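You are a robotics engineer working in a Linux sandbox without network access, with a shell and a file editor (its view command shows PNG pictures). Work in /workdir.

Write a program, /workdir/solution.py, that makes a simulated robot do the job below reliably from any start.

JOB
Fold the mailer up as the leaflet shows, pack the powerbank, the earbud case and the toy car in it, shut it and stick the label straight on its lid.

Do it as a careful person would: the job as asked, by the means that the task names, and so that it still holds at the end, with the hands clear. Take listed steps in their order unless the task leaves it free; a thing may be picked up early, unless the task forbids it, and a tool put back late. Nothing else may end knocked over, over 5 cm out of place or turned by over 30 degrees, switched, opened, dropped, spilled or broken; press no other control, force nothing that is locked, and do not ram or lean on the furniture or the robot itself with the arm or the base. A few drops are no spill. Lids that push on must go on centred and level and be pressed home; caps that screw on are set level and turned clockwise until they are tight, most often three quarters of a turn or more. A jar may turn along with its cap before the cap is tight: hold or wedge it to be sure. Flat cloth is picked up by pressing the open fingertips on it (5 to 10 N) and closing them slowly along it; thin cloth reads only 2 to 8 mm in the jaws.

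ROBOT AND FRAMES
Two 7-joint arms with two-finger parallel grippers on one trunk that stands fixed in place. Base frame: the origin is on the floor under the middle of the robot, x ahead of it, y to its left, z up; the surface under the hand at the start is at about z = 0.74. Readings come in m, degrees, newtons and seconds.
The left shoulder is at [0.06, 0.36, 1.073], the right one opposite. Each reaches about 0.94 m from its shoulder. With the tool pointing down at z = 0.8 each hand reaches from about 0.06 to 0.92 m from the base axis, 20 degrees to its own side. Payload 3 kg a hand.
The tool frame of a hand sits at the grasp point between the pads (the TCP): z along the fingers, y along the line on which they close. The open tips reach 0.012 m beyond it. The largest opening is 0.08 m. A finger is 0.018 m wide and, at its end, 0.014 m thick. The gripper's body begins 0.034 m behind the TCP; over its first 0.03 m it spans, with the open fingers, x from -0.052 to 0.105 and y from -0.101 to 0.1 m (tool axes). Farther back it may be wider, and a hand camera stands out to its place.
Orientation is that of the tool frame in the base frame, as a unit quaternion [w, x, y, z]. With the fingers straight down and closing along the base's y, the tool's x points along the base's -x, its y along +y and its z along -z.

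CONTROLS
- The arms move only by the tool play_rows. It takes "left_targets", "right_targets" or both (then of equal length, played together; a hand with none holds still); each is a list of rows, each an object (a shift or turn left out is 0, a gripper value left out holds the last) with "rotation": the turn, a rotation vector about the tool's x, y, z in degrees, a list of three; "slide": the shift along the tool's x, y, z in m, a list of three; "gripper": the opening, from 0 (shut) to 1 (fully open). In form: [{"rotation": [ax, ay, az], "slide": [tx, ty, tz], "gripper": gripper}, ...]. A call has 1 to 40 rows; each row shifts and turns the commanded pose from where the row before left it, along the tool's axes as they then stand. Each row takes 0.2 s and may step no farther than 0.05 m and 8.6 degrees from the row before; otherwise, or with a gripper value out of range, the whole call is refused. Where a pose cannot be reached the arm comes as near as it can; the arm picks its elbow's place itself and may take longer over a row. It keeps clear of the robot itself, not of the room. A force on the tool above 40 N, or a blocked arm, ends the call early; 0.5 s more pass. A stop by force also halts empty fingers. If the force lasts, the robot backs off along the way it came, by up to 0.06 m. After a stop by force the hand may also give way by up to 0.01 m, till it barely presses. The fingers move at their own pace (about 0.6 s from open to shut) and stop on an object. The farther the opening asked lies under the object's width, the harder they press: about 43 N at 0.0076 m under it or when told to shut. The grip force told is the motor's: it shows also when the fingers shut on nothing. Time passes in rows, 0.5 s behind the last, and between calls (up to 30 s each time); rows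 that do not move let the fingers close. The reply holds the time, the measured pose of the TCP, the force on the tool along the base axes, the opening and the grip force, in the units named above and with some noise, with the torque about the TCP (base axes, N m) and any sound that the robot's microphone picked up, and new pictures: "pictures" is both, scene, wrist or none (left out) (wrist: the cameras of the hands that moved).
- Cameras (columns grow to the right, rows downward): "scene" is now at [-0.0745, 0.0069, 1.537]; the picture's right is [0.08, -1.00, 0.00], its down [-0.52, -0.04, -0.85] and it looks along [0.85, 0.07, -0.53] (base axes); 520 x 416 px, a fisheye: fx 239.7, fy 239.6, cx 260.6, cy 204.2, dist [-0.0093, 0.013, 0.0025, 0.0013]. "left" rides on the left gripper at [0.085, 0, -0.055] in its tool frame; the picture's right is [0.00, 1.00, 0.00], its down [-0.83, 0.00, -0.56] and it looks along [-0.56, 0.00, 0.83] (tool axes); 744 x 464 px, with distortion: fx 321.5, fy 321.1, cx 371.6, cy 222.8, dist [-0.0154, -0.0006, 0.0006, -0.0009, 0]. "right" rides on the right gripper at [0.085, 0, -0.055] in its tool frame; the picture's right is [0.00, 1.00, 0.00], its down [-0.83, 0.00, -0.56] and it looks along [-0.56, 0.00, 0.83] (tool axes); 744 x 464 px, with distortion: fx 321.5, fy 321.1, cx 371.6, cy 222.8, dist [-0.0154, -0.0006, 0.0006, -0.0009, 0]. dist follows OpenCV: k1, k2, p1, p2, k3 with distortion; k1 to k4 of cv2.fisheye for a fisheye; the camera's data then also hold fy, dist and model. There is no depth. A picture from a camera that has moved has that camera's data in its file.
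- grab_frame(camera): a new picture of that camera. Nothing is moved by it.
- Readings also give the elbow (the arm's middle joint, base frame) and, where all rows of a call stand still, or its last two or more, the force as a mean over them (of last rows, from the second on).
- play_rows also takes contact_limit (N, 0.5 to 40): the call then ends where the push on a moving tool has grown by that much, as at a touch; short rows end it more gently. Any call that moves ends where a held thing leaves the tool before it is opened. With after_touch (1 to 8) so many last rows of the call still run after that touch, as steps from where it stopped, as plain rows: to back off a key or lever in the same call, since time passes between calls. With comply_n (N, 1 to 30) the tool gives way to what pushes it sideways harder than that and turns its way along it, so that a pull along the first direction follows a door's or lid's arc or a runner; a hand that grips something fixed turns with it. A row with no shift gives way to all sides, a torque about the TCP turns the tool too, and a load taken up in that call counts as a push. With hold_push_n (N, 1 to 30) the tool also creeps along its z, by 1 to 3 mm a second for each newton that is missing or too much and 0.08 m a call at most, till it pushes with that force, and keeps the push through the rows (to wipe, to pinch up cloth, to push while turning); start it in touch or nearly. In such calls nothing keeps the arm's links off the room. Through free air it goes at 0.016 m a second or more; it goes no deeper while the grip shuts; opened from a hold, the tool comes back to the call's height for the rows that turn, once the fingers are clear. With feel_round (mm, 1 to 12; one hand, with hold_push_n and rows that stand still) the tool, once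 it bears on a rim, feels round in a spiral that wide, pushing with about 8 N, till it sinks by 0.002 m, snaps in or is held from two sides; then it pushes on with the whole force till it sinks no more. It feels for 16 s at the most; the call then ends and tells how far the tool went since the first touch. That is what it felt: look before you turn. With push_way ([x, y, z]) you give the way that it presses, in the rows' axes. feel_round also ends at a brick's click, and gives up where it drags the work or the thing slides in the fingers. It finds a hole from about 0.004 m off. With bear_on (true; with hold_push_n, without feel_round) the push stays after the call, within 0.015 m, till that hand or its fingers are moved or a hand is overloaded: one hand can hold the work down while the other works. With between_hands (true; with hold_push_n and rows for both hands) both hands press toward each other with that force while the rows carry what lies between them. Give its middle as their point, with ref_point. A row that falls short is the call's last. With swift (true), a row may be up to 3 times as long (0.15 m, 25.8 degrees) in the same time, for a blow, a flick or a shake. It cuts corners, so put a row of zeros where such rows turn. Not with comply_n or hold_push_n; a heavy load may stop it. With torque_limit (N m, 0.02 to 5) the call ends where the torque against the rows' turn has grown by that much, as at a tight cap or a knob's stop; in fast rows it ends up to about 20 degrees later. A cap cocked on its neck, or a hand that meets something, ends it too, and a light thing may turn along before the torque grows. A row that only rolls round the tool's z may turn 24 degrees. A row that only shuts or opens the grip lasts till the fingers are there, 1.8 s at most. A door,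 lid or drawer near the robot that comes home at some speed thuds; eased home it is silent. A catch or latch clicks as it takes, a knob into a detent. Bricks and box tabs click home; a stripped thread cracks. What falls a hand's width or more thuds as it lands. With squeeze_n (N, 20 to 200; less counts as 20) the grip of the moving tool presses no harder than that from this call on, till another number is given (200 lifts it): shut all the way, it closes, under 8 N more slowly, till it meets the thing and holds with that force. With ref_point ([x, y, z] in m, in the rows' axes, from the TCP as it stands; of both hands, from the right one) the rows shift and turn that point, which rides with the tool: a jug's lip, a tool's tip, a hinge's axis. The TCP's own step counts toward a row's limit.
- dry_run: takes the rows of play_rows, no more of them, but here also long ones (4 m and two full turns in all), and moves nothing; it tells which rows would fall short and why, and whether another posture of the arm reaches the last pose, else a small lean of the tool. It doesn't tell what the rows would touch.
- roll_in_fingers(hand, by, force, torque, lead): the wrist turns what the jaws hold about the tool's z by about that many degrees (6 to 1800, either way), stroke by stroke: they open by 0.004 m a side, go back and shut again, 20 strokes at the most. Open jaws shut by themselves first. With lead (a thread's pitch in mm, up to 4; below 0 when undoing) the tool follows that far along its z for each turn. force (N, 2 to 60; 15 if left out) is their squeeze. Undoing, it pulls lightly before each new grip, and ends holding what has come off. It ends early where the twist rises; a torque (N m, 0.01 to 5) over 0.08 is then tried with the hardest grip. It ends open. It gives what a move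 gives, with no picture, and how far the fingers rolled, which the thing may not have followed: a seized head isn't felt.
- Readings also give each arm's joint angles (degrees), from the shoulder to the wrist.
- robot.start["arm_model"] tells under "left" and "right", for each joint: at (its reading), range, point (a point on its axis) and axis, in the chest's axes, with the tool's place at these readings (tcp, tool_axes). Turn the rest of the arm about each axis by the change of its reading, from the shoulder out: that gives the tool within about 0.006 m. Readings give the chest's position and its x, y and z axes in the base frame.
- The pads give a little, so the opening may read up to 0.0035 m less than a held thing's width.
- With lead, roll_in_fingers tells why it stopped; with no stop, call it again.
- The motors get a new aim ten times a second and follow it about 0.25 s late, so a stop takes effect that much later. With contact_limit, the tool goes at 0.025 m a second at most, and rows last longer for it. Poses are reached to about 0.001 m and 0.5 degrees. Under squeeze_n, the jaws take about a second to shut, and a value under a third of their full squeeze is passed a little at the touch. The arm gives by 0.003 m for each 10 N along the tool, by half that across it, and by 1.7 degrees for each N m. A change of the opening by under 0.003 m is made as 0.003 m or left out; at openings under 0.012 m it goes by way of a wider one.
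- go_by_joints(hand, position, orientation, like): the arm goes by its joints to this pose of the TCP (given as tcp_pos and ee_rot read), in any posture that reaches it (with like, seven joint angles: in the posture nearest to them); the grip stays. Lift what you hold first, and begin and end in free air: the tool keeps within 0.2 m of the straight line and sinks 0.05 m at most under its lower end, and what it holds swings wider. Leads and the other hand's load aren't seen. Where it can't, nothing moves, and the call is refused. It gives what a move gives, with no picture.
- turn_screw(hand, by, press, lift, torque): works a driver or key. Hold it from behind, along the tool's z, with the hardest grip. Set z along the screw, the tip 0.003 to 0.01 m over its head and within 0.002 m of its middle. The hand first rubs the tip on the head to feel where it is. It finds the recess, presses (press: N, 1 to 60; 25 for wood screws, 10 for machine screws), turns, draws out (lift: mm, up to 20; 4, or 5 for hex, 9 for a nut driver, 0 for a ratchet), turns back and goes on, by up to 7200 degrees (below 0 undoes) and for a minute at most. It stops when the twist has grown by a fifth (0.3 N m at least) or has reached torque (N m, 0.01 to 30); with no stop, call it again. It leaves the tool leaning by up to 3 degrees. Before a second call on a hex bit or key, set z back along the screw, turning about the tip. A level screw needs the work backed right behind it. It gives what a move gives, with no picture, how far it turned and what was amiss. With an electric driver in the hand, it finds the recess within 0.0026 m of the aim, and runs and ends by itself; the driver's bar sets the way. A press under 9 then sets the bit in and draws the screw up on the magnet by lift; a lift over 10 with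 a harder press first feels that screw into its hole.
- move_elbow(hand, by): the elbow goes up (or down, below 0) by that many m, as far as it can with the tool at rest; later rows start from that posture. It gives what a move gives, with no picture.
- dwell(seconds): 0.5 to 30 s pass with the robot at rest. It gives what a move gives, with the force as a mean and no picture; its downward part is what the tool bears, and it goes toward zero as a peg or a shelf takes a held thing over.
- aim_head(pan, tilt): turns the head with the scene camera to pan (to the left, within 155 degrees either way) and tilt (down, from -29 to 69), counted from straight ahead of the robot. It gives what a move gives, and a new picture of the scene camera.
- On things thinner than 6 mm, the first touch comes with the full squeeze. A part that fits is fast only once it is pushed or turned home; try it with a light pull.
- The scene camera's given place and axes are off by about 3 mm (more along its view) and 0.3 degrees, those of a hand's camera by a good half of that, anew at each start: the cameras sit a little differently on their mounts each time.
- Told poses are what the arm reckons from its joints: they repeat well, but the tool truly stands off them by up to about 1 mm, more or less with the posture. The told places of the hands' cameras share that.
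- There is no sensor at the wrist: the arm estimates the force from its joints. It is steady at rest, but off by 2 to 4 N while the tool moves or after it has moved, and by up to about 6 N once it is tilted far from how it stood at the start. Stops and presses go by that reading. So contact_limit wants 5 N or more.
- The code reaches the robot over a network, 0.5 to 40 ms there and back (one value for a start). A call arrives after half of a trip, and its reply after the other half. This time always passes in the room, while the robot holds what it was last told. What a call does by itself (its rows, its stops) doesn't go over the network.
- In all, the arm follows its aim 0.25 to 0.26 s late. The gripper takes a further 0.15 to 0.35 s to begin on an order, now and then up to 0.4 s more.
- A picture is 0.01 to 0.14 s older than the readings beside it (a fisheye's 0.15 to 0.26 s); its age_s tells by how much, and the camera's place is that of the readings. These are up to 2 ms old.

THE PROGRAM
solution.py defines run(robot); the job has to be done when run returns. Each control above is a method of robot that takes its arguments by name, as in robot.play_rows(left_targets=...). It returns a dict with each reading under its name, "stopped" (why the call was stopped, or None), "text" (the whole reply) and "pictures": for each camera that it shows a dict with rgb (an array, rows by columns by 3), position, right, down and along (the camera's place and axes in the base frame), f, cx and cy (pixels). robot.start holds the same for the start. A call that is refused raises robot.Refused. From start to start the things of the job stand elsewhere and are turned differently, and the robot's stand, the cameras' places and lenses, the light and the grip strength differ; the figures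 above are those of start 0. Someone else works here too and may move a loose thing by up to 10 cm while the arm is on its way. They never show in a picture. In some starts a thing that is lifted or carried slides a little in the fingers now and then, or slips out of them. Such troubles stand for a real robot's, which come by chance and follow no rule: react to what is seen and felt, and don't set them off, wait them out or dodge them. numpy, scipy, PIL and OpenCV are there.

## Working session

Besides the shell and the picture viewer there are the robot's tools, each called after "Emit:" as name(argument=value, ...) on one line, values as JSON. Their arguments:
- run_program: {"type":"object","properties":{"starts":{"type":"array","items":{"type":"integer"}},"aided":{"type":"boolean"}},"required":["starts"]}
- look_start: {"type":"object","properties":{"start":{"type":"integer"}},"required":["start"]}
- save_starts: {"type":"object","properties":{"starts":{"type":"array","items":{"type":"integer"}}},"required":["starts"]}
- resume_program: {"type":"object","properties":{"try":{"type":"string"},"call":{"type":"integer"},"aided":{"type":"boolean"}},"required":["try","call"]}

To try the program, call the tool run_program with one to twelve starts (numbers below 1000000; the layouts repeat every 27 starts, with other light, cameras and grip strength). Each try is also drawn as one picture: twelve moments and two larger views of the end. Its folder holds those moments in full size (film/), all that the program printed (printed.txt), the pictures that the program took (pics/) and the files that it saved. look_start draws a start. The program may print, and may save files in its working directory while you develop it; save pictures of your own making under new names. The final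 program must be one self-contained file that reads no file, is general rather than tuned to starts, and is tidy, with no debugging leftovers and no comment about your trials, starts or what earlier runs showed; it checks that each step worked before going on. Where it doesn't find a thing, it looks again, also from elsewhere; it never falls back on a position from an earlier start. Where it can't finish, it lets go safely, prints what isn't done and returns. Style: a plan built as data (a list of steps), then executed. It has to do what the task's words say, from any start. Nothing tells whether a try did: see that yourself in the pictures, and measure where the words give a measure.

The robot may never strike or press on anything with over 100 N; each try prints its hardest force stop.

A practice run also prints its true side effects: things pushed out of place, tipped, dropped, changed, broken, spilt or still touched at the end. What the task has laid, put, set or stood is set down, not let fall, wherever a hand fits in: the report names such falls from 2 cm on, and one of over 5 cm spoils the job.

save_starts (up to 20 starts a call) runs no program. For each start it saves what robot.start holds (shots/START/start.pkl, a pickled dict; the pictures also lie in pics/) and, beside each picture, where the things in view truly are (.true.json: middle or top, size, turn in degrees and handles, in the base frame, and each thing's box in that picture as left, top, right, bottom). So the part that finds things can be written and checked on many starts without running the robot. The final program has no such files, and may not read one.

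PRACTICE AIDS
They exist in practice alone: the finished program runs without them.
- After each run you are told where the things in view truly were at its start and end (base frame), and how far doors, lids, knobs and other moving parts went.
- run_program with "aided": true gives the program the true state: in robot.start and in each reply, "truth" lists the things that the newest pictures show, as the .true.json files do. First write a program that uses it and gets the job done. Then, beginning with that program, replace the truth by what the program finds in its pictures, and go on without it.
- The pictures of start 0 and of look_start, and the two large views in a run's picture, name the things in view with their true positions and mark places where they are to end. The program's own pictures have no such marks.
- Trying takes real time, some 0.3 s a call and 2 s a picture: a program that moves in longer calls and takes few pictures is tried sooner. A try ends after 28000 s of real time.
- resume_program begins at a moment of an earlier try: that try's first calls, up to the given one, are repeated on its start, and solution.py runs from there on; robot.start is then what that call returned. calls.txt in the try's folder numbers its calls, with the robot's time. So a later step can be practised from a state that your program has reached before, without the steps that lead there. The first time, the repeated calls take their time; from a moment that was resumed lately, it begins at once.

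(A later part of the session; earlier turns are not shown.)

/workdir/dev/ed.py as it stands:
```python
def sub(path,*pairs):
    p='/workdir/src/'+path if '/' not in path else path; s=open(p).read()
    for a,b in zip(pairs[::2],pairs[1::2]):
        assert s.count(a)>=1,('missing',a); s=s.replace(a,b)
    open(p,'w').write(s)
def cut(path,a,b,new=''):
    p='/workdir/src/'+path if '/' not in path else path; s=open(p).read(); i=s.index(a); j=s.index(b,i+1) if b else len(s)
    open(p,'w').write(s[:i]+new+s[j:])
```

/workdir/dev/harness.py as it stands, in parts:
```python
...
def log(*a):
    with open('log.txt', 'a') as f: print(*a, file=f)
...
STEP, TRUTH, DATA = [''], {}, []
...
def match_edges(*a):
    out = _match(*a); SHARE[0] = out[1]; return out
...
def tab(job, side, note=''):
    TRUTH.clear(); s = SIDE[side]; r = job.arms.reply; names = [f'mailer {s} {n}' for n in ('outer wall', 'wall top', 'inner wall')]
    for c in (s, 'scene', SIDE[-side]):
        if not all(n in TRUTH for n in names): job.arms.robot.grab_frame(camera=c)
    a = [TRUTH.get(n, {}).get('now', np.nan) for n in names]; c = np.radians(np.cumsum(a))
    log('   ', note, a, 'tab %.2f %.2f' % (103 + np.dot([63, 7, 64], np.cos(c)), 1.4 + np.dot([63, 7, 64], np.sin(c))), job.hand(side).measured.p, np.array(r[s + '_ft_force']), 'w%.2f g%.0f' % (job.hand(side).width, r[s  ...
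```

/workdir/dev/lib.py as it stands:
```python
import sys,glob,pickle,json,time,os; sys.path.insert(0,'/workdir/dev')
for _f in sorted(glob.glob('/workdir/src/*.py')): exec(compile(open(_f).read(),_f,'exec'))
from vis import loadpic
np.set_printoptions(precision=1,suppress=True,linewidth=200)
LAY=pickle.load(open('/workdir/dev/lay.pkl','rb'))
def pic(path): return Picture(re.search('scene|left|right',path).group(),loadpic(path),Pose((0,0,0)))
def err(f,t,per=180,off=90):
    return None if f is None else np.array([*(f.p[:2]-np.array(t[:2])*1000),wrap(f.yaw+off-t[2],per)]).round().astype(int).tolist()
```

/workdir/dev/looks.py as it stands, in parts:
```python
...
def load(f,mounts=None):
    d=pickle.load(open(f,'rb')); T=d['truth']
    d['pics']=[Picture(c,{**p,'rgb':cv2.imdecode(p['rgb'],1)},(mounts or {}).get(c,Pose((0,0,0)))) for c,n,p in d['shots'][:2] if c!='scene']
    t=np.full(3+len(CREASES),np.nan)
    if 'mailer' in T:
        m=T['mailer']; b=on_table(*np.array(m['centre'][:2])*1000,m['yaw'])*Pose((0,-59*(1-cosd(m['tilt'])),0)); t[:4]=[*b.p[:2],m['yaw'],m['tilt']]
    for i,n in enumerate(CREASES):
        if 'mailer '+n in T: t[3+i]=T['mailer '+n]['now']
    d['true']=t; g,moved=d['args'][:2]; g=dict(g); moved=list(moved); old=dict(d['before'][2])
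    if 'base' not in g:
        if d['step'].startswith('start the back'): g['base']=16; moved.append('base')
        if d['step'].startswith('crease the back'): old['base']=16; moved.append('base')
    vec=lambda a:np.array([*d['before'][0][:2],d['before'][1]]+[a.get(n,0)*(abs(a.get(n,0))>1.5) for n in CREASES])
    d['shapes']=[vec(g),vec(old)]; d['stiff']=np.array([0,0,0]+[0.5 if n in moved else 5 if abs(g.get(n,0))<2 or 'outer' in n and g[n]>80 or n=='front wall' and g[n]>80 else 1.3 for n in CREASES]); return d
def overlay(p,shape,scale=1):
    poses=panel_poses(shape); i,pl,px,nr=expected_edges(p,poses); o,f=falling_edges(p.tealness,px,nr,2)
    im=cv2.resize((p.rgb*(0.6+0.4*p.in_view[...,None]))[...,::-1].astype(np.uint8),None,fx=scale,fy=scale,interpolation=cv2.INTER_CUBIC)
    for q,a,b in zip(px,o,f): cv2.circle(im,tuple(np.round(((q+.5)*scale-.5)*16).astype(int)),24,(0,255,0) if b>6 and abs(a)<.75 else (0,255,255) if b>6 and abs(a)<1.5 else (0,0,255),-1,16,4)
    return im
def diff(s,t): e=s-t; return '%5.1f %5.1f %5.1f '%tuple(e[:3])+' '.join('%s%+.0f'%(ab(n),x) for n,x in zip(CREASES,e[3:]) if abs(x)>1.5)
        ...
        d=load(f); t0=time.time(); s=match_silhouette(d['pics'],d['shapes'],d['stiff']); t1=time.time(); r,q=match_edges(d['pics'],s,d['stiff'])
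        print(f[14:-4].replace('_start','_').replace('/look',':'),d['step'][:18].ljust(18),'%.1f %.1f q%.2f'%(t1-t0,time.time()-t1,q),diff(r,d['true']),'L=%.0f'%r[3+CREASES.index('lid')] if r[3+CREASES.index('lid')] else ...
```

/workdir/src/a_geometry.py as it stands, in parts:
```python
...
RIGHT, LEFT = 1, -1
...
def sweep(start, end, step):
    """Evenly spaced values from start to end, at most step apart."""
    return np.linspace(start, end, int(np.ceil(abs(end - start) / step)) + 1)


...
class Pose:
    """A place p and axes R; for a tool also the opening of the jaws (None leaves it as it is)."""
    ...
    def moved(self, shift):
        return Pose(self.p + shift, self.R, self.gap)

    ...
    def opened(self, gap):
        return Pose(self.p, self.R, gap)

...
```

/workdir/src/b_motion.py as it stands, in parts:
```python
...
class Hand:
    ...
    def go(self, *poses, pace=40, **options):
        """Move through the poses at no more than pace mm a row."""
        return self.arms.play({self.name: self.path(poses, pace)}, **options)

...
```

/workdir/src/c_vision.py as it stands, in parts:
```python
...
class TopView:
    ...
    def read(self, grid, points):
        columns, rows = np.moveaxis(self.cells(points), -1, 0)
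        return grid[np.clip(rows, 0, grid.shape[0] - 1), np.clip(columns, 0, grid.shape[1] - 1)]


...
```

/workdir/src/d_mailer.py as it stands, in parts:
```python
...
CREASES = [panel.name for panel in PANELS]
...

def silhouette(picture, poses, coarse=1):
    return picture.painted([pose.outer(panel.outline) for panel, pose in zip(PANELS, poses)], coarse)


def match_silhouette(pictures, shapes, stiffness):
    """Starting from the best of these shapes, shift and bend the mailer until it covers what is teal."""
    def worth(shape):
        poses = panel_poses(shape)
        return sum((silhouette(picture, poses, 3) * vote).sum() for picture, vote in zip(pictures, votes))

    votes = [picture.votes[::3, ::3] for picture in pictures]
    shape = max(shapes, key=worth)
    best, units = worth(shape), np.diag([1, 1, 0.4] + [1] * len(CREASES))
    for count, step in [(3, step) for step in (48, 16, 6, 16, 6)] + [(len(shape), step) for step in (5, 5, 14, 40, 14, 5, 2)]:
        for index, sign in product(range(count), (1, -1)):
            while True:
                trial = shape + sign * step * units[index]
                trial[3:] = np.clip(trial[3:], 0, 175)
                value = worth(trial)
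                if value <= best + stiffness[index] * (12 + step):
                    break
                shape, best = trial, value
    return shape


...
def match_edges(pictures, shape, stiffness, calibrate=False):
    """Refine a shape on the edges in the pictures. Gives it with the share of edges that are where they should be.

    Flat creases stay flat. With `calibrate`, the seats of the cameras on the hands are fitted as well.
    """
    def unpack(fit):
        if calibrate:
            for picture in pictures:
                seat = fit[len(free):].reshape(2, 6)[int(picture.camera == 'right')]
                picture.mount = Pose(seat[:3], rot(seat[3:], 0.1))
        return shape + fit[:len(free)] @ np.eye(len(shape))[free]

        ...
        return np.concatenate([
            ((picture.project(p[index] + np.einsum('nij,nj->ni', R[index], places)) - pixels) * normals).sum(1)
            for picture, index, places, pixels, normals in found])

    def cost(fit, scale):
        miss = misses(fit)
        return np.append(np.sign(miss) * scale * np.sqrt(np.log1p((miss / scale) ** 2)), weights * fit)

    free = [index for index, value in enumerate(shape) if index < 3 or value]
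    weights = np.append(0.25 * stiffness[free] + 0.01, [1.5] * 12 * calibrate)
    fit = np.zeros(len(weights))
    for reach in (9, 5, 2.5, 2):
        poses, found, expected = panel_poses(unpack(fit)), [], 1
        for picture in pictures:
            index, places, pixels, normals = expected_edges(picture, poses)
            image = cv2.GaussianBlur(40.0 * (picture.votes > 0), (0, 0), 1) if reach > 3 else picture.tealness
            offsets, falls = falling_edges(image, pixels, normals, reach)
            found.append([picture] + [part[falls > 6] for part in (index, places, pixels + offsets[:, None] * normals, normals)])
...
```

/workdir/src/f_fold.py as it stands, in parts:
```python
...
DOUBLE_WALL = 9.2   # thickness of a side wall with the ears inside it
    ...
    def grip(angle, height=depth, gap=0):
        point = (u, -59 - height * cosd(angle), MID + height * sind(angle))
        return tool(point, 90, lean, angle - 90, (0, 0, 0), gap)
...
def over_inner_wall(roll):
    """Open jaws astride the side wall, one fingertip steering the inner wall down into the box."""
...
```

```bash
cd /workdir && cat dev/kk.py | head -70; cat dev/grid.py | head -40; python3 - <<'E'
import re
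s=open('/workdir/dev/looks.py').read()
s=s.replace("(mounts or {}).get(c,Pose((0,0,0)))","Pose(*d['mounts'][c]) if 'mounts' in d else Pose((0,0,0))")
s=s.replace("; return d\ndef overlay","\n    if 'limits' in d: d['stiff']=np.array([0,0,0]+[0.5 if n in moved else 80/np.ptp(d['limits'][n]) for n in CREASES])\n    return d\ndef overlay")
open('/workdir/dev/looks.py','w').write(s)
E
cd dev; python3 looks.py 061_start8 x | sed -n 11,19p
```

```text
"""kinematic evaluation with the min-norm controller"""
from lib import *
import arm, mock
M=arm.M
KK={h:[(np.array([[0,-a[2],a[1]],[a[2],0,-a[0]],[-a[1],a[0],0]])) for a in M[h]['axis']/np.linalg.norm(M[h]['axis'],axis=1,keepdims=True)] for h in M}
KK={h:(np.array(k),np.array(k)@np.array(k)) for h,k in KK.items()}
def fk(h,q):
    m=M[h]; d=np.radians(q-m['at']); S=np.eye(3)+np.sin(d)[:,None,None]*KK[h][0]+(1-np.cos(d))[:,None,None]*KK[h][1]
    T=np.zeros((7,4,4)); T[:,:3,:3]=S; T[:,:3,3]=m['point']-(S@m['point'][...,None])[...,0]; T[:,3,3]=1; T[0,2,3]+=1.0728
    for i in range(1,7): T[i]=T[i-1]@T[i]
    R=T[:,:3,:3]; return R[6]@m['tcp']+T[6,:3,3],R[6]@m['tool_axes'].T,(R@m['point'][...,None])[...,0]+T[:,:3,3],(R@m['axis'][...,None])[...,0]
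def step(h,q,T,n=6):
    for i in range(n):
        a,S,P,A=fk(h,q); e=np.r_[T.p/1000-a,cv2.Rodrigues(T.R@S.T)[0].ravel()]
        if abs(e).max()<1e-3: break
        r=a-P; J=np.vstack([(A[:,[1,2,0]]*r[:,[2,0,1]]-A[:,[2,0,1]]*r[:,[1,2,0]]).T,A.T]); dq=J.T@np.linalg.solve(J@J.T+1e-6*np.eye(6),e)
        q=q+np.degrees(dq)/max(1,abs(dq).max()/.12)
    return q
def nearest(h,T,like):
    like=np.array(like,float); q=step(h,like,T,80)
    for i in range(25): q=step(h,q+np.clip(.5*(like-q),-8,8),T,20)
    return q
class Fake:
    class Refused(Exception): pass
    def __init__(s):
        s.P={'left':on_table(500,360)*tool((0,0,300),gap=80),'right':on_table(500,-360)*tool((0,0,300),gap=80)}; s.rec=[]
        s.Q={h:nearest(h,s.P[h],arm.HOME[h]) for h in s.P}; s.start=s.reply(); s.where=''
    def reply(s):
        r={'stopped':None,'text':'click every row is in reach'}
        for h,p in s.P.items(): r.update({h+'_tcp_pos':(p.p+1.5*Z*(len(s.rec)>0))/1000,h+'_ee_rot':mock.wq(p.R),h+'_width':.0055,h+'_joint angles':s.Q[h],h+'_ft_force':[0,0,0]})
        return r
    def tag(s):
        f=sys._getframe(); t=''
        while f:
            if '/src/' in f.f_code.co_filename and f.f_code.co_name not in('perform','run','<lambda>','attempt'): t=f'{f.f_code.co_name[:8]}:{f.f_lineno}'
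            f=f.f_back
        return t
    def go_by_joints(s,hand,position,orientation,like):
        w,x,y,z=orientation; s.P[hand]=Pose(np.array(position)*1000,Rotation.from_quat([x,y,z,w]).as_matrix(),s.P[hand].gap); s.Q[hand]=nearest(hand,s.P[hand],like)
        s.rec.append((dict(s.P),dict(s.Q),s.tag())); return s.reply()
    def play_rows(s,left_targets=None,right_targets=None,**k):
        T={h:t for h,t in (('left',left_targets),('right',right_targets)) if t}; tag=s.tag()
        for i in range(len(next(iter(T.values())))):
            for h,t in T.items():
                assert np.linalg.norm(t[i]['slide'])<=.05 and np.linalg.norm(t[i]['rotation'])<=8.6
                s.P[h]=s.P[h]*Pose(np.array(t[i]['slide'])*1000,rot(t[i]['rotation'],1),t[i].get('gripper',s.P[h].gap/80)*80); s.Q[h]=step(h,s.Q[h],s.P[h])
            s.rec.append((dict(s.P),dict(s.Q),tag))
        return s.reply()
    def dry_run(s,**k): return s.reply()
    def dwell(s,**k): return s.reply()
def swivel(h,q):
    a,S,P,A=fk(h,q); ax=P[4]-P[1]; ax/=np.linalg.norm(ax); e=P[3]-P[1]; up=Z-ax*ax[2]
    return np.degrees(np.arctan2(e@np.cross(ax,up),e@up))*(1 if h=='right' else -1)   # + = outward
def judge(rec):
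    out={}
    for h in ('left','right'):
        Q=np.array([r[1][h] for r in rec]); mg=np.minimum(Q-arm.RANGE[:,0],arm.RANGE[:,1]-Q); mg[:,3]=Q[:,3]-20; i,j=np.unravel_index(mg.argmin(),mg.shape); k=Q[:,3].argmax()
        sw=[swivel(h,q) for q in Q[::4]]
        out[h[0]]=dict(lim=round(mg[i,j]),j=j+1,at=rec[i][2],j4=round(Q[k,3]),at4=rec[k][2],sw=(round(min(sw)),round(max(sw))),end=Q[-1].round().astype(int).tolist())
    out['gap']=min((round(g*1000),n,r[2]) for r in rec[::3] for g,n in [arm.gap(arm.spheres('left',r[1]['left']),arm.spheres('right',r[1]['right']))])
    return out
def brief(o): return ' | '.join('%s J4 %d %-12s J%d m%-3d sw%4d%4d'%(h,o[h]['j4'],o[h]['at4'],o[h]['j'],o[h]['lim'],*o[h]['sw']) for h in 'lr')+' | gap %d %s %s'%o['gap']
STEPS=[('lift_front_wall',{}),('crease_front_wall',{}),('start_back_crease',{'front wall':71}),('crease_back_wall',{'back wall':16}),('crease_ears,1',{'back wall':66}),('crease_ears,-1',{'back wall':56,'front wall':64}),
 ('crease_side_wall,1',{'front wall':58,'back wall':48}),('lock_first_side,1',{'front wall':63}),('lock_second_side,-1',{'front wall':87,'back wall':87}),('crease_flap',{'back wall':91}),('crease_wing,1',{}),('crease_wing,-1',{}),('tuck_wings',{}),('shut_lid',{'lid':40})]
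def new(place):
    r=Fake(); job=Job(r); job.box=on_table(*place); job.measure=lambda *a,**k:None; return r,job
def one(place,k,like=None):
    r,job=new(place)
    for n,a in STEPS[:k+1]: job.angles.update(a)
    job.look()
from kk import *
like=(20,-15,0,155,25,35,-85)
PL={0:[(350,20),(400,20),(550,20),(380,80)],2:[(400,0),(420,0),(420,100),(400,20),(390,60),(440,85),(460,60),(540,60),(390,110),(470,125)],4:[(480,0),(490,30),(520,20),(500,70),(520,130),(540,200),(560,200),(560,20)]}
for k,(n,_) in enumerate(STEPS):
    if k in PL: pl=PL[k]; print(' '*20,*[str(p).ljust(17) for p in pl])
    if sys.argv[1:] and str(k) not in sys.argv[1:]: continue
    O=[judge(one(p,k,{1:like,-1:like})) for p in pl]
    def f(o):
        a=max('lr',key=lambda h:o[h]['j4']); b=min('lr',key=lambda h:o[h]['lim'])
        return ('%s%d %s%d:%d g%d'%(a,o[a]['j4'],b,o[b]['j'],o[b]['lim'],o['gap'][0])).ljust(17)
    print(n.ljust(20),*map(f,O))Traceback (most recent call last):
  File "/workdir/dev/looks.py", line 28, in <module>
    d=load(f); t0=time.time(); s=match_silhouette(d['pics'],d['shapes'],d['stiff']); t1=time.time(); r,q=match_edges(d['pics'],s,d['stiff'])
  File "/workdir/dev/looks.py", line 12, in load
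    d['true']=t; g,moved=d['args'][:2]; g=dict(g); moved=list(moved); old=dict(d['before'][2])
                 ^^^^^^^
ValueError: not enough values to unpack (expected 2, got 1)
```

```bash
cd /workdir/dev && sed -i "s/g,moved=d\['args'\]\[:2\]/g,moved=(*d['args'],())[:2]/" looks.py && cat > t.py <<'E'
from looks import *
ims=[]
for run,pre in (('061_start8','fold the right'),):
    for f in sorted(glob.glob(f'/workdir/runs/{run}/look*.pkl')):
        d=load(f)
        if d['step'].startswith(pre): break
    print(f); s=match_silhouette(d['pics'],d['shapes'],d['stiff']); r,q=match_edges(d['pics'],s,d['stiff']); print(diff(d['shapes'][0],d['true'])); print(diff(s,d['true'])); print(diff(r,d['true']),q)
    ims.append(np.hstack([overlay(p,r) for p in d['pics']]))
    ims.append(np.hstack([np.dstack([(127+127*np.sign(p.votes)).astype(np.uint8)]*3) for p in d['pics']]))
cv2.imwrite('/workdir/v/a.png',np.vstack(ims))
E
python3 t.py; sed -n 1,125p ../src/c_vision.py
```

```text
/workdir/runs/061_start8/look16.pkl
 -1.8  -0.7  -0.2 B+3 BW+10 FW+8
  0.2  -0.7  -0.2 B+8 BW+8 FW-2 RFE+53
 -0.9   0.4   0.2 B+7 BW+7 RBE-2 FW-3 RFE+57 0.6659619450317125
# -------------------------------------------------------------------------------------------- seeing

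Block = namedtuple('Block', 'name colour size rounding')
POWERBANK = Block('powerbank', 'white', (36, 78, 21), 5)
EARBUD_CASE = Block('earbud case', 'pink', (44, 58, 23), 9)
TOY_CAR = Block('toy car', 'red', (27, 70, 19), 7)
THINGS = (POWERBANK, EARBUD_CASE, TOY_CAR)
LABEL = Block('label', 'white', (62, 86, 0), 0)
FEEDER_TOP = 75
FINGER_IN_VIEW = np.array([(0.34, 0.27), (0.6, 0.27), (1.1, 0.8), (0.7, 0.8), (0.34, 0.52)])


def rectangle(u0, u1, v0, v1):
    return np.array([(u0, v0, 0), (u1, v0, 0), (u1, v1, 0), (u0, v1, 0)], float)


def along_outline(corners, spacing):
    """Points spread along a closed outline, and the direction of the outline at each."""
    points, ways = [], []
    for a, b in zip(corners, np.roll(corners, -1, 0)):
        length = np.linalg.norm(b - a)
        count = max(1, round(length / spacing))
        points += [a + (b - a) * (k + 0.5) / count for k in range(count)]
        ways += [(b - a) / length] * count
    return np.array(points), np.array(ways)


def tints(rgb):
    """How red, how blue and how bright each pixel is, on a log scale."""
    r, g, b = np.moveaxis(np.log(rgb + 8), -1, 0)
    return np.stack([r - g, b - g, np.log(rgb.mean(-1) + 8)], -1)


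def wood_colour(rgb):
    tint = tints(rgb)
    woody = np.all((tint > (0.05, -0.7, 4.2)) & (tint < (0.36, -0.13, 5.6)), -1)
    return np.median(rgb[woody], 0) if woody.any() else np.array([172., 144, 104])


def colour_masks(rgb):
    """Masks of the colours that matter, judged against the table's wood so that a colour cast drops out."""
    red, blue, bright = np.moveaxis(tints(rgb) - tints(wood_colour(rgb)), -1, 0)
    masks = {'wood': (abs(red) < 0.13) & (blue < 0.12) & (bright > -0.9),
             'teal': red < -0.6,
             'white': (blue > 0.12) & (abs(red + 0.17) < 0.2) & (bright > -0.5),
             'pink': (blue > 0.18) & (abs(red - 0.4) < 0.3),
             'red': binary_propagation((red > 0.9) & (bright > -1.2), mask=red > 0.4),
             'gloss': (blue > 0.12) & (red > -0.37) & (bright > -0.3),
             'dark': (bright < -0.75) & (abs(red + 0.3) < 0.3)}
    return {name: (mask & rgb.any(-1)).astype(np.uint8) for name, mask in masks.items()}


class Picture:
    """A picture with the place and lens of its camera."""

    def __init__(self, camera, data, mount):
        self.camera, self.data, self.mount, self.rgb = camera, data, mount, data['rgb'].astype(np.float32)
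        axes = np.stack([data['right'], data['down'], data['along']], 1)
        self.told = Pose(1000 * np.array(data['position']), Rotation.from_matrix(axes).as_matrix())

    @property
    def pose(self):
        return self.told * self.mount

    @cached_property
    def votes(self):
        """How much each pixel speaks for or against showing the mailer or what lies in it."""
        masks = colour_masks(cv2.GaussianBlur(self.rgb, (0, 0), 0.6))
        enclosed = cv2.morphologyEx(masks['teal'], cv2.MORPH_CLOSE, np.ones((61, 61), np.uint8)) > masks['wood']
        return np.where(masks['teal'], 1.0, enclosed - 1.0) * self.in_view

    @cached_property
    def tealness(self):
        """A mix of the colours that is near zero on wood, white and the card's cut edges."""
        return cv2.GaussianBlur(np.maximum(self.rgb / wood_colour(self.rgb) @ (-126, 170, -44), -5), (0, 0), 0.7)

    @cached_property
    def in_view(self):
        """Mask of the pixels that the open fingers do not hide."""
        mask = np.ones(self.rgb.shape[:2], np.uint8)
        for side in SIDE if self.camera != 'scene' else ():
            finger = FINGER_IN_VIEW * (side, 1) * self.data['f'] + (self.data['cx'], self.data['cy'])
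            cv2.fillConvexPoly(mask, finger.astype(np.int32), 0)
        return mask

    def painted(self, outlines, coarse):
        mask = np.zeros(self.rgb[::coarse, ::coarse].shape[:2], np.uint8)
        pixels = np.round(16 / coarse * np.clip(self.project(np.vstack(outlines)), -4000, 4000)).astype(np.int32)
        for corners in np.split(pixels, np.cumsum([len(outline) for outline in outlines[:-1]])):
            cv2.fillConvexPoly(mask, corners, 1, shift=4)
        return mask

    def project(self, points):
        x, y, z = np.moveaxis(self.pose.inner(points), -1, 0)
        k = self.data['dist']
        if self.data['model'] == 'fisheye':
            radius = np.hypot(x, y) + 1e-9
            angle = np.arctan2(radius, z)
            scale = angle * np.polyval([*k[3::-1], 1], angle ** 2) / radius
            x, y = x * scale, y * scale
        else:
            x, y = x / np.maximum(z, 1), y / np.maximum(z, 1)
            r2 = np.minimum(x * x + y * y, 4)
            scale = np.polyval([k[4], k[1], k[0], 1], r2) + 2 * np.clip(k[2] * y + k[3] * x, -0.02, 0.02)
            x, y = x * scale + k[3] * r2, y * scale + k[2] * r2
        return np.stack([self.data['f'] * x + self.data['cx'], self.data['fy'] * y + self.data['cy']], -1)


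class Eyes:
    def __init__(self, robot):
        self.robot = robot
        self.mounts = {name: Pose((0, 0, 0)) for name in ('scene', 'left', 'right')}

    def face_table(self):
        self.robot.aim_head(pan=8, tilt=48)

    def picture(self, camera):
        return Picture(camera, self.robot.grab_frame(camera=camera)['pictures'][camera], self.mounts[camera])


class TopView:
    """A picture redrawn as a map of a level plane `height` above the table: columns are x, rows are y."""

    def __init__(self, picture, middle=(620, 100), half=(480, 820), cell=4, height=0):
        self.picture, self.cell, self.height = picture, cell, height
```

View /workdir/v/a.png

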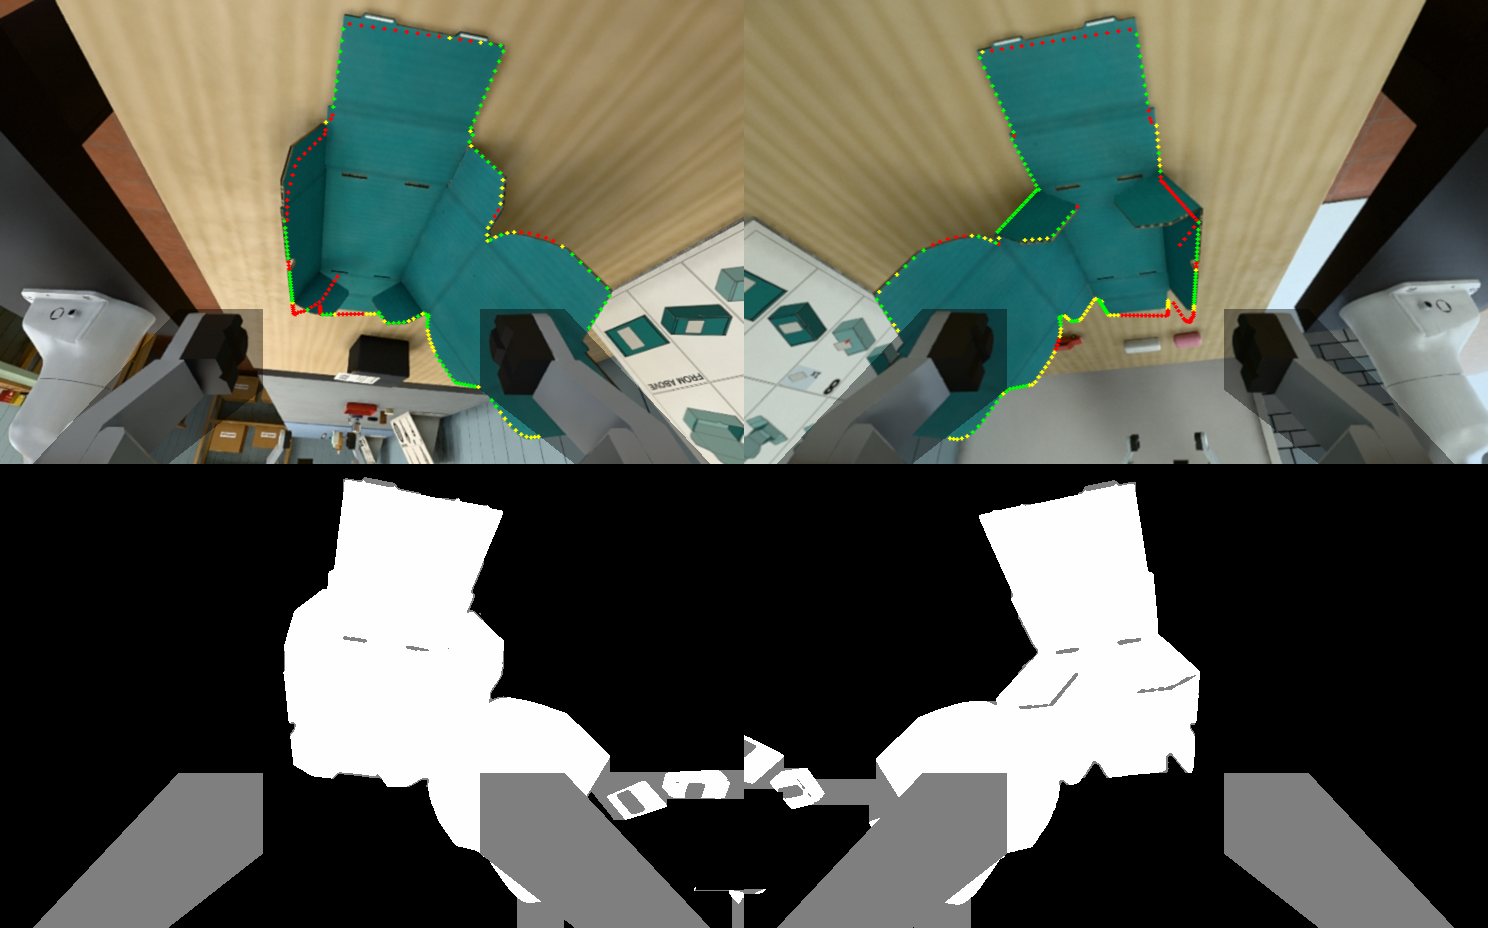

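```bash
cd /workdir/dev && cat > t.py <<'E'
from ed import *
sub('d_mailer.py',
"""    for count, step in [(3, step) for step in (48, 16, 6, 16, 6)] + [(len(shape), step) for step in (5, 5, 14, 40, 14, 5, 2)]:
        for index, sign in product(range(count), (1, -1)):
""", """    rounds = [(range(3), step) for step in (48, 16, 6, 16, 6)]
    for indices, step in rounds + [(movable(shape), step) for step in (5, 2, 5, 14, 40, 14, 5, 2)]:
        for index, sign in product(indices, (1, -1)):
""",
"    free = [index for index, value in enumerate(shape) if index < 3 or value]\n", "    free = movable(shape)\n",
"    Flat creases stay flat. With", "    With",
"def silhouette(", '''def movable(shape):
    """Which numbers of a shape a fit may change: flat creases stay flat."""
    return [index for index, value in enumerate(shape) if index < 3 or value]


def silhouette(''')
sub('/workdir/dev/looks.py', "        print(f[14:-4]", "        e=np.nan_to_num(abs(r-d['true']))\n        if q<.75 or e[:2].max()>1.8 or e[3:].max()>6 or len(sys.argv)>3: print(f[14:-4]")
E
python3 t.py; (python3 looks.py '056*' > /tmp/a.txt &  python3 looks.py '061*' > /tmp/b.txt; wait); cat /tmp/a.txt /tmp/b.txt | cut -c1-130
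```

```text
056_0:14 roll the right wal 0.3 0.3 q0.80   1.2  -0.5  -0.3 ROW+7 RWT-51 RIW-61   | 
056_0:15 roll the right wal 0.3 0.3 q0.92   0.9  -0.5  -0.3 RBE+2 RFE+2 RWT+43 RIW-61   | 
056_0:16 roll the right wal 0.3 0.4 q0.87   0.9  -0.5  -0.3 LBE+17 LFE+9 RWT+38 RIW-41   | 
056_0:17 roll the right wal 0.3 0.3 q0.94   0.9  -0.2   0.4 RWT+30 RIW-32   | 
056_1:14 roll the right wal 0.3 0.3 q0.91  -0.5   0.7   0.3 RFE-7 RWT-3 RIW-10   | 
056_1:15 press the right ta 0.2 0.3 q0.82   0.1  -0.0   0.4 RBE-2 RFE+2 ROW+41 RWT+21 RIW+36   | 
056_1:16 press the right ta 0.2 0.3 q0.66  -0.6  -0.4   0.5 B+10 BW+9 FW-7 RFE+3 LFE+3 ROW+46 RWT+67 RIW+37   | 
056_1:17 press the right ta 0.2 0.3 q0.67  -0.5  -0.0   0.5 B+9 BW+9 FW-7 RFE+6 LFE+5 ROW+50 RWT+72 RIW+37   | 
056_19:01 clear the work are 0.2 0.2 q0.71  -0.5   2.0  -0.2    | 
056_19:02 lay the blank squa 0.1 0.2 q0.67  -0.3  -1.5  -0.5    | 
056_19:14 roll the right wal 0.2 0.3 q0.92   0.8   0.9   0.3 LBE+2 LFE+2 RWT-13 RIW-2   | 
056_19:15 roll the left wall 0.2 0.3 q0.86  -0.6  -0.5   0.4 FW+2 RFE-4 LFE-5 RWT-18 LWT-4 LIW-10   | 
056_19:16 press the left tab 0.3 0.3 q0.87  -0.3  -0.1   0.4 FW+2 RFE-6 LFE-6 RWT-19 LWT-6 LIW-10   | 
056_19:17 press the left tab 0.3 0.4 q0.87  -0.1   0.2   0.4 RFE-7 LFE-6 RWT-20 LWT-8 LIW-10   | 
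056_19:18 press the left tab 0.3 0.4 q0.86  -0.0   0.3   0.5 RFE-7 LFE-6 RWT-20 LWT-9 LIW-9   | 
056_22:16 roll the right wal 0.3 0.4 q0.91  -1.0   0.8   0.3 RFE-8 LFE+2 ROW-2 RWT-5 RIW-6   | 
056_22:17 roll the left wall 0.3 0.4 q0.85  -0.2   0.2   0.4 FW+2 RFE-7 LFE-5 RWT-16 LWT-5 LIW-10   | 
056_22:18 press the left tab 0.3 0.4 q0.84  -0.4   1.3   0.4 FW+2 RFE-7 LFE-5 RWT-18 LWT-7 LIW-10   | 
056_22:19 press the left tab 0.3 0.4 q0.79  -0.5   0.6   0.3 FW+4 RFE-5 LFE-4 RWT-19 LWT-8 LIW-9   | 
056_22:20 press the left tab 0.3 0.4 q0.77  -1.1   0.9   0.3 FW+5 RFE-4 LFE-2 RWT-20 LWT-9   | 
056_26:03 lay the blank squa 0.2 0.2 q0.91  -1.2  -2.1  -0.2    | 
056_26:17 roll the right wal 0.3 0.3 q0.76   0.8  -0.4  -0.5 RWT-50 RIW-62   | 
056_26:18 roll the right wal 0.3 0.3 q0.85   0.7  -0.6  -0.5 RFE+3 RWT+55 RIW-62   | 
056_26:19 roll the right wal 0.3 0.4 q0.93   0.5  -0.5  -0.1 RWT+21 RIW-23   | 
056_26:20 roll the right wal 0.3 0.3 q0.93   0.3  -1.0   0.2 RWT+21 RIW-22   | 
056_8:17 roll the right wal 0.3 0.3 q0.79  -0.0  -0.4   0.1 RFE+2 ROW+6 RWT-50 RIW-62   | 
056_8:18 roll the right wal 0.3 0.3 q0.81   0.1  -0.3   0.1 RFE+2 ROW+69 RWT-50 RIW-62   | 
056_8:19 roll the right wal 0.3 0.3 q0.78  -0.1   0.0   0.2 RWT-51 RIW-26   | 
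056_8:20 roll the right wal 0.3 0.3 q0.79  -0.2  -0.2   0.6 RWT-57 RIW-13   | 
061_0:11 fold the right ear 0.2 0.3 q0.65   0.2  -0.2   0.2 B+9 BW+8 FW-4 RFE+34   | 
061_0:12 fold the left ears 0.3 0.3 q0.69   0.4  -1.4  -0.6 B+7 BW+6 FW-2 RFE+35 LFE+28   | 
061_0:13 crease the right w 0.3 0.4 q0.68  -0.7  -0.3  -0.4 B+4 BW+3 RBE-3 RFE+35 LFE+29   | 
061_0:14 roll the right wal 0.3 0.3 q0.73   0.9  -0.9  -0.2 RFE+36 LFE+71 ROW+4 RWT-40 RIW-67   | 
061_0:15 roll the right wal 0.3 0.3 q0.72   0.0  -0.5  -0.2 LFE+72 ROW+69 RWT-49 RIW-40   | 
061_0:16 roll the right wal 0.3 0.3 q0.73   0.9  -0.2   0.3 LFE+72 RWT-56 RIW-36   | 
061_1:15 roll the right wal 0.3 0.3 q0.91  -0.1  -0.2   0.3 FW+2 RFE-5 RWT-16   | 
061_1:16 roll the left wall 0.3 0.4 q0.83  -1.1  -0.8   0.3 FW+7 RWT-19 LWT-17 LIW+2   | 
061_1:17 pack the powerbank 0.3 0.4 q0.87  -1.0  -0.4   0.3 FW+6 RFE-4 RWT-19 LWT-19 LIW+2   | 
061_1:18 pack the earbud ca 0.3 0.4 q0.84  -1.0   0.0   0.3 B+2 FW+6 RFE-3 ROW+2 RWT-18 LOW+3 LWT-17 LIW+2   | 
061_1:19 pack the toy car   0.3 0.3 q0.85  -1.1   0.1   0.3 FW+7 RFE-3 LFE-2 ROW+2 RWT-19 LOW+3 LWT-18 LIW+2   | 
061_1:20 crease the tuck fl 0.3 0.4 q0.76  -0.3  -0.5   0.2 FW+7 RWT-21 LWT-22 LIW+2   | 
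061_1:21 crease the right w 0.3 0.4 q0.75  -1.1   0.4   0.0 B+2 FW+7 RFE-2 LFE-2 TF-8 RLW-3 ROW+3 RWT-19 LOW+3 LWT-20 LIW+3   | 
061_1:22 crease the left wi 0.3 0.6 q0.78  -1.1  -0.2   0.1 B+2 FW+7 LFE-2 TF-3 RLW-2 ROW+3 RWT-20 LLW-3 LOW+3 LWT-20 LIW+3   | 
061_1:23 tuck the wings in  0.3 0.6 q0.77  -1.2   0.6   0.2 B+2 FW+7 LFE-2 RLW-3 ROW+3 RWT-20 LLW-3 LOW+4 LWT-20 LIW+3 L=24  | 
061_1:24 shut the lid       0.3 0.4 q0.87  -0.5   0.2  -0.2 FW+7 LFE-2 RLW-10 ROW+4 RWT-18 LLW-10 LOW+4 LWT-18 LIW+3 L=95  | 
061_1:25 peel the label off 0.2 0.3 q0.86   0.2  -1.8  -0.2 BW+2 LBE-5 FW+7 LFE-2 L+3 LLW-12 LOW+4 LWT-18 LIW+3 L=94  | 
061_1:26 peel the label off 0.3 0.4 q0.66   0.3  -1.4  -0.1 FW+7 RLW-9 ROW+4 RWT-18 LLW-13 LOW+3 LWT-18 LIW+3 L=94  | 
061_1:27 peel the label off 0.3 0.5 q0.82   nan   nan   nan BW+2 FW+7 L+3 RLW-10 ROW+4 RWT-17 LLW-12 LOW+3 LWT-19 LIW+3 L=94  | 
061_1:28 peel the label off 0.3 0.4 q0.79   nan   nan   nan BW+3 FW+7 L+4 RLW-12 ROW+5 RWT-16 LLW-12 LOW+5 LWT-17 LIW+3 L=95  | 
061_19:01 clear the work are 0.2 0.2 q0.74  -0.3   1.8  -0.2    | 
061_19:02 lay the blank squa 0.2 0.2 q0.73  -0.2  -1.7  -0.3    | 
061_19:14 roll the right wal 0.3 0.4 q0.90   0.5   0.7  -0.6 RBE-7 FW+2 RFE-6 LFE+2 RWT-16   | 
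061_19:15 roll the left wall 0.3 0.4 q0.85  -0.1   0.2  -0.5 FW+5 RFE-3 RWT-17 LWT-15   | 
061_19:16 pack the powerbank 0.3 0.4 q0.86  -0.1   0.1  -0.5 FW+5 RFE-2 LFE-2 RWT-18 LWT-17   | 
061_19:17 pack the earbud ca 0.3 0.4 q0.84  -0.0   0.4  -0.6 FW+6 RFE-2 LFE-2 RWT-19 LWT-17   | 
061_19:18 pack the toy car   0.3 0.4 q0.84  -0.2   0.6  -0.5 FW+6 RFE-2 RWT-20 LWT-18   | 
061_19:19 crease the tuck fl 0.3 0.5 q0.84  -0.5   0.2   0.1 FW+6 RWT-20 LWT-19   | 
061_19:20 crease the right w 0.4 0.5 q0.82  -0.9   0.5  -0.2 FW+5 TF-9 RLW-3 RWT-20 LWT-20   | 
061_19:21 crease the left wi 0.3 0.5 q0.84  -0.6  -0.4  -0.3 FW+6 TF-4 RLW-2 RWT-21 LLW-2 LWT-21   | 
061_19:22 tuck the wings in  0.4 0.6 q0.82   0.1   0.6  -0.5 FW+6 RLW-3 RWT-21 LLW-3 LWT-21 L=23  | 
061_19:23 shut the lid       0.4 0.5 q0.94   0.5   0.7  -0.2 FW+6 RLW-12 ROW+2 RWT-19 LLW-12 LWT-18 L=94  | 
061_19:24 peel the label off 0.2 0.3 q0.94   0.4  -0.5  -0.2 FW+7 L+3 LLW-14 LWT-18 L=94  | 
061_19:25 lay the label on t 0.4 0.5 q0.94   0.7  -0.1  -0.2 FW+6 RLW-12 ROW+2 RWT-17 LLW-15 LWT-18 L=94  | 
061_19:26 press the label on 0.4 0.5 q0.93   0.4  -0.2  -0.3 FW+6 RLW-13 ROW+2 RWT-17 LLW-15 LWT-17 L=94  | 
061_22:16 roll the right wal 0.3 0.4 q0.89  -0.7   1.1  -0.1 FW+2 RFE-6 LFE+2 RWT-14   | 
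061_22:17 roll the left wall 0.3 0.4 q0.86  -1.3   0.2  -0.1 FW+2 RFE-5 RWT-17 LWT-15   | 
061_22:18 pack the powerbank 0.3 0.4 q0.88  -0.9   0.2  -0.1 FW+8 RWT-17 LWT-16   | 
061_22:19 pack the earbud ca 0.3 0.4 q0.88  -1.3   0.3   0.0 FW+8 RWT-18 LWT-17   | 
061_22:20 pack the toy car   0.3 0.4 q0.87  -1.0   0.9  -0.2 FW+8 RWT-19 LWT-18   | 
061_22:21 crease the tuck fl 0.3 0.5 q0.85  -0.4  -0.1  -0.4 FW+7 RWT-19 LWT-19   | 
061_22:22 crease the right w 0.4 0.5 q0.84  -1.0   0.7  -0.6 FW+7 TF-9 RLW-2 RWT-20 LWT-20   | 
061_22:23 crease the left wi 0.4 0.5 q0.88  -1.2   0.4   0.2 FW+7 TF-4 RWT-20 LLW-2 LWT-20   | 
061_22:24 tuck the wings in  0.4 0.5 q0.84  -0.3  -1.4  -0.3 FW+7 RLW-2 RWT-20 LLW-3 LWT-20 L=23  | 
061_22:25 shut the lid       0.3 0.4 q0.91  -0.2  -0.6  -0.6 FW+7 L+3 RLW-10 ROW+2 RWT-18 LLW-11 LWT-20 L=94  | 
061_22:26 peel the label off 0.2 0.3 q0.89  -0.0  -1.5  -0.6 BW+2 FW+7 L+3 RWT-16 LLW-12 LOW+2 LWT-17 L=94  | 
061_22:27 lay the label on t 0.3 0.5 q0.89  -0.3  -0.5  -0.5 FW+7 L+3 RLW-11 ROW+3 RWT-16 LLW-13 LWT-19 L=95  | 
061_22:28 press the label on 0.3 0.4 q0.84   0.2  -2.0  -0.5 FW+7 L+2 RLW-12 ROW+2 RWT-16 LLW-15 LWT-20 L=93  | 
061_26:03 lay the blank squa 0.2 0.2 q0.91  -1.3  -2.2   0.2    | 
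061_26:15 roll the right wal 0.3 0.3 q0.92   0.3  -0.2  -0.0 FW+2 RWT-14   | 
061_26:16 roll the left wall 0.3 0.4 q0.81   0.7  -0.6  -0.1 FW+9 RWT-15 LWT-16   | 
061_26:17 pack the powerbank 0.3 0.4 q0.82   0.6  -0.7  -0.1 FW+9 RWT-16 LWT-17   | 
061_26:18 pack the earbud ca 0.3 0.4 q0.84   0.5  -0.7  -0.1 FW+9 RWT-17 LWT-18   | 
061_26:19 pack the toy car   0.3 0.4 q0.85   0.5  -0.9  -0.1 FW+9 RFE+2 RWT-19 LWT-19   | 
061_26:20 crease the tuck fl 0.3 0.4 q0.86   0.2  -0.2  -0.2 FW+9 RFE+2 RWT-19 LWT-20   | 
061_26:21 crease the right w 0.3 0.4 q0.86  -0.3  -0.8  -0.2 FW+8 RFE+2 TF-4 RLW-2 RWT-19 LWT-20   | 
061_26:22 crease the left wi 0.3 0.4 q0.84  -0.6  -0.9  -0.5 FW+8 RFE+2 TF-4 RLW-2 RWT-19 LLW-2 LWT-21   | 
061_26:23 tuck the wings in  0.3 0.5 q0.84  -0.0  -0.7   0.1 FW+8 RFE+2 TF+2 RLW-2 RWT-19 LLW-2 LWT-21 L=23  | 
061_26:24 shut the lid       0.3 0.5 q0.82   0.3  -1.0   0.1 FW+8 RFE+2 RLW-3 ROW+2 RWT-17 LLW-5 LWT-19 L=24  | 
061_26:25 shut the lid       0.3 0.5 q0.82   0.3  -1.0   0.2 FW+8 RFE+2 RLW-3 ROW+2 RWT-16 LLW-5 LWT-17 L=24  | 
061_26:26 shut the lid       0.4 0.5 q0.82   0.0  -1.0   0.2 FW+8 RFE+2 RLW-4 ROW+2 RWT-15 LLW-6 LWT-16 L=24  | 
061_8:16 fold the right ear 0.2 0.3 q0.67  -0.9   0.4   0.2 B+7 BW+7 RBE-2 FW-3 RFE+38   | 
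061_8:17 fold the right ear 0.2 0.3 q0.67  -0.6   0.1   0.2 B+7 BW+7 RBE-2 FW-2 RFE+63   | 
061_8:18 fold the right ear 0.2 0.3 q0.67   0.2   0.6   0.1 B+6 BW+6 RBE-2 RFE+61   | 
061_8:19 fold the right ear 0.2 0.3 q0.70   0.1  -0.0   0.1 B+4 BW+4 RBE-2 RFE+61   | 
061_8:20 fold the right ear 0.2 0.2 q0.84  -0.1   0.2  -0.1 RFE+51   | 
061_8:24 fold the left ears 0.2 0.3 q0.92  -0.2   0.6  -0.1 LBE-48   | 
```

```bash
cd /workdir && cat > dev/x.py <<'E'

def trial(job, side=RIGHT):
    hand = job.hand(side); tab(job, side, '150')
    astride = over_inner_wall(180).opened(None).moved(2 * Z)
    hand.go(*map(over_inner_wall, sweep(152, 176, 2)), astride.opened(DOUBLE_WALL - 1.4)); tab(job, side, 'end')
    hand.grip(0); tab(job, side, 'pinch')
    hand.grip(8.5); tab(job, side, 'ease')
    hand.go(astride.moved(-9 * Z), pace=0.7); tab(job, side, 'push')
    log({n[7:]: t.get('now') for n, t in TRUTH.items()})
    hand.go(astride, pace=2); tab(job, side, 'up')
    hand.grip(0); tab(job, side, 'pinch')
    hand.grip(8.5); tab(job, side, 'ease')
    hand.go(astride.moved(-11 * Z), pace=0.7); tab(job, side, 'push')
E
./build vision=1 truth=0 from=061_start0:187 extra=dev/x.py plan="PLAN[:]=[Step('x',trial)]"; python3 - <<'E'
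import pickle,numpy as np
for r,a,b in (('0',204,217),('1',0,0),('19',0,0),('22',0,0),('26',0,0)):
    T=pickle.load(open(f'/workdir/runs/061_start{r}/trace.pkl','rb'))
    for n,s,x in T:
        if s.startswith('roll'):
            h=s.split()[2]
            if 0.008<x[h+'_width']<0.011 and (r!='0' or n<213): print(r,n,h,'z%.1f'%(x[h+'_tcp_pos'][2]*1000-740),np.round(x[h+'_ft_force']),x[h+'_width'],x[h+'_grip_force'])
E
./tr 061_start22 404-416 j; ./tr 061_start1 378-393 j | cut -d' ' -f1,16-
```

```text
0 205 right z34.5 [ 2. -1. -2.] 0.0092 11.4
0 206 right z34.2 [ 1.  0. -2.] 0.0089 43.2
0 207 right z34.1 [ 1.  1. -2.] 0.0092 5.6
0 208 right z34.2 [-5. -4. 16.] 0.0092 5.1
0 209 right z34.2 [ 0. -2. -1.] 0.0092 6.1
0 210 right z34.8 [ 1. -1. -1.] 0.0089 42.5
0 211 right z34.7 [-1. -0. -1.] 0.0092 5.3
0 212 right z33.7 [-8. -6. 20.] 0.0096 6.9
1 215 right z35.9 [1. 3. 5.] 0.0094 4.9
1 216 right z35.9 [2. 4. 5.] 0.0094 26.7
1 217 right z35.8 [2. 3. 5.] 0.0096 3.2
1 218 right z32.7 [-4. -1. 19.] 0.0096 3.1
1 237 left z36.0 [-1. -1.  3.] 0.0094 10.0
1 238 left z35.9 [0. 2. 4.] 0.0094 27.2
1 239 left z36.0 [ 1.  0. -1.] 0.0094 2.8
1 240 left z32.6 [-3.  2. 17.] 0.0096 3.5
19 210 right z36.4 [-0. -1.  3.] 0.0095 6.0
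19 211 right z36.3 [-0. -2.  3.] 0.0092 28.6
19 212 right z36.1 [ 0. -2.  2.] 0.0095 3.0
19 213 right z32.6 [-3. -4. 14.] 0.0097 4.6
19 232 left z37.2 [2. 0. 5.] 0.0099 6.0
19 233 left z37.2 [1. 1. 6.] 0.0092 26.5
19 234 left z37.4 [ 1. -0.  2.] 0.0095 3.6
19 235 left z32.4 [-2.  2. 16.] 0.0095 4.0
22 238 right z36.2 [1. 2. 3.] 0.0094 11.8
22 239 right z36.2 [0. 1. 4.] 0.0091 37.9
22 240 right z36.1 [1. 1. 4.] 0.0094 4.7
22 241 right z32.8 [-4. -2. 18.] 0.0096 5.5
22 260 left z37.1 [ 2. -0. -1.] 0.0094 11.3
22 261 left z37.1 [0. 1. 0.] 0.0091 38.1
22 262 left z36.9 [ 1.  1. -0.] 0.0096 5.4
22 263 left z32.4 [-2.  4. 13.] 0.0096 5.7
26 236 right z36.4 [ 2. -0.  1.] 0.0093 13.1
26 237 right z36.4 [ 2. -0.  2.] 0.0092 31.8
26 238 right z36.3 [ 2. -0.  2.] 0.0093 4.0
26 239 right z32.5 [-3. -5. 15.] 0.0096 4.9
26 240 right z34.3 [1. 1. 0.] 0.0095 4.8
26 241 right z34.9 [-1. -1. -0.] 0.0093 31.9
26 242 right z34.8 [ 0. -1.  0.] 0.0095 6.8
26 243 right z32.7 [-8. -7. 18.] 0.0096 6.8
26 262 left z37.8 [ 0. -1.  3.] 0.0094 11.0
26 263 left z37.8 [ 1. -1.  3.] 0.0093 32.0
26 264 left z37.9 [-1. -1. -2.] 0.0094 3.9
26 265 left z33.1 [-4.  0. 14.] 0.0095 3.7
# 061_start22
406 L[498.3 235.5 201.4] f[-0 1 -3] w80 J[10 -4 2 146 30 38 -92] R[461.5 -453.0 182.2] f[0 -0 1] w80 J[-20 -4 8 146 -2 48 -11]
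408 L[498.7 235.3 201.3] f[-0 1 -2] w80 J[10 -4 2 146 30 38 -92] R[381.1 -422.8 178.5] f[1 -3 0] w80 J[-6 -26 -8 174 -121 22 47]
410 L[498.4 235.4 201.4] f[-0 1 -2] w80 J[10 -4 2 146 30 38 -92] R[377.5 -419.2 86.9] f[0 -3 0] w30 J[3 -1 -9 169 -140 35 79]
411 L[498.6 235.4 201.3] f[-0 1 -2] w80 J[10 -4 2 146 30 38 -92] R[398.8 -436.3 86.8] f[1 -1 0] w30 J[1 1 -10 165 -143 33 79]
412 L[498.5 235.4 201.3] f[-1 1 -2] w80 J[10 -4 2 146 30 38 -92] R[398.8 -436.4 93.2] f[-4 2 2] w16 J[1 -0 -10 165 -143 32 77]
413 L[498.7 235.5 201.2] f[-0 1 -2] w80 J[10 -4 2 146 30 38 -92] R[400.4 -437.1 95.9] f[1 -2 -0] w0 J[1 -1 -10 165 -142 32 76]
414 L[498.6 235.4 201.3] f[-1 1 -2] w80 J[10 -4 2 146 30 38 -92] R[400.4 -437.2 95.9] f[-0 -2 0] w0 J[1 -1 -10 165 -142 32 76]
415 L[498.3 235.6 201.4] f[-1 1 -2] w80 J[10 -4 2 146 30 38 -92] R[400.2 -437.1 95.7] f[-6 2 16] w0 J[1 -0 -10 165 -142 32 76]
416 L[498.4 235.6 201.4] f[-0 1 -2] w80 J[10 -4 2 146 30 38 -92] R[400.3 -437.1 95.6] f[-3 2 11] w0 J[1 -0 -10 165 -142 32 76]
#
378 R[503.7 -346.5 181.5] f[2 2 3] w80 J[-17 1 19 140 0 49 2]
381 R[408.6 -349.3 178.9] f[0 0 3] w80 J[23 -21 -30 166 -155 14 -123]
383 R[408.9 -349.4 178.5] f[1 2 2] w80 J[-48 -60 89 173 137 32 -164]
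385 R[403.9 -349.1 86.3] f[-1 1 4] w30 J[-62 -65 114 168 162 39 -172]
386 R[431.0 -350.6 86.3] f[-2 2 3] w30 J[-67 -67 113 164 158 41 -172]
387 R[434.3 -351.2 92.0] f[-2 3 1] w16 J[-67 -67 112 164 157 41 -171]
388 R[434.6 -350.9 95.7] f[2 2 13] w0 J[-67 -67 112 164 157 40 -171]
389 R[438.8 -351.1 118.5] f[-2 2 2] w0 J[-65 -65 106 165 150 39 -170]
390 R[458.6 -352.4 198.3] f[-0 3 5] w0 J[-59 -62 87 166 129 36 -163]
392 R[458.4 -352.4 198.3] f[1 3 6] w0 J[-59 -62 87 166 129 36 -163]
```

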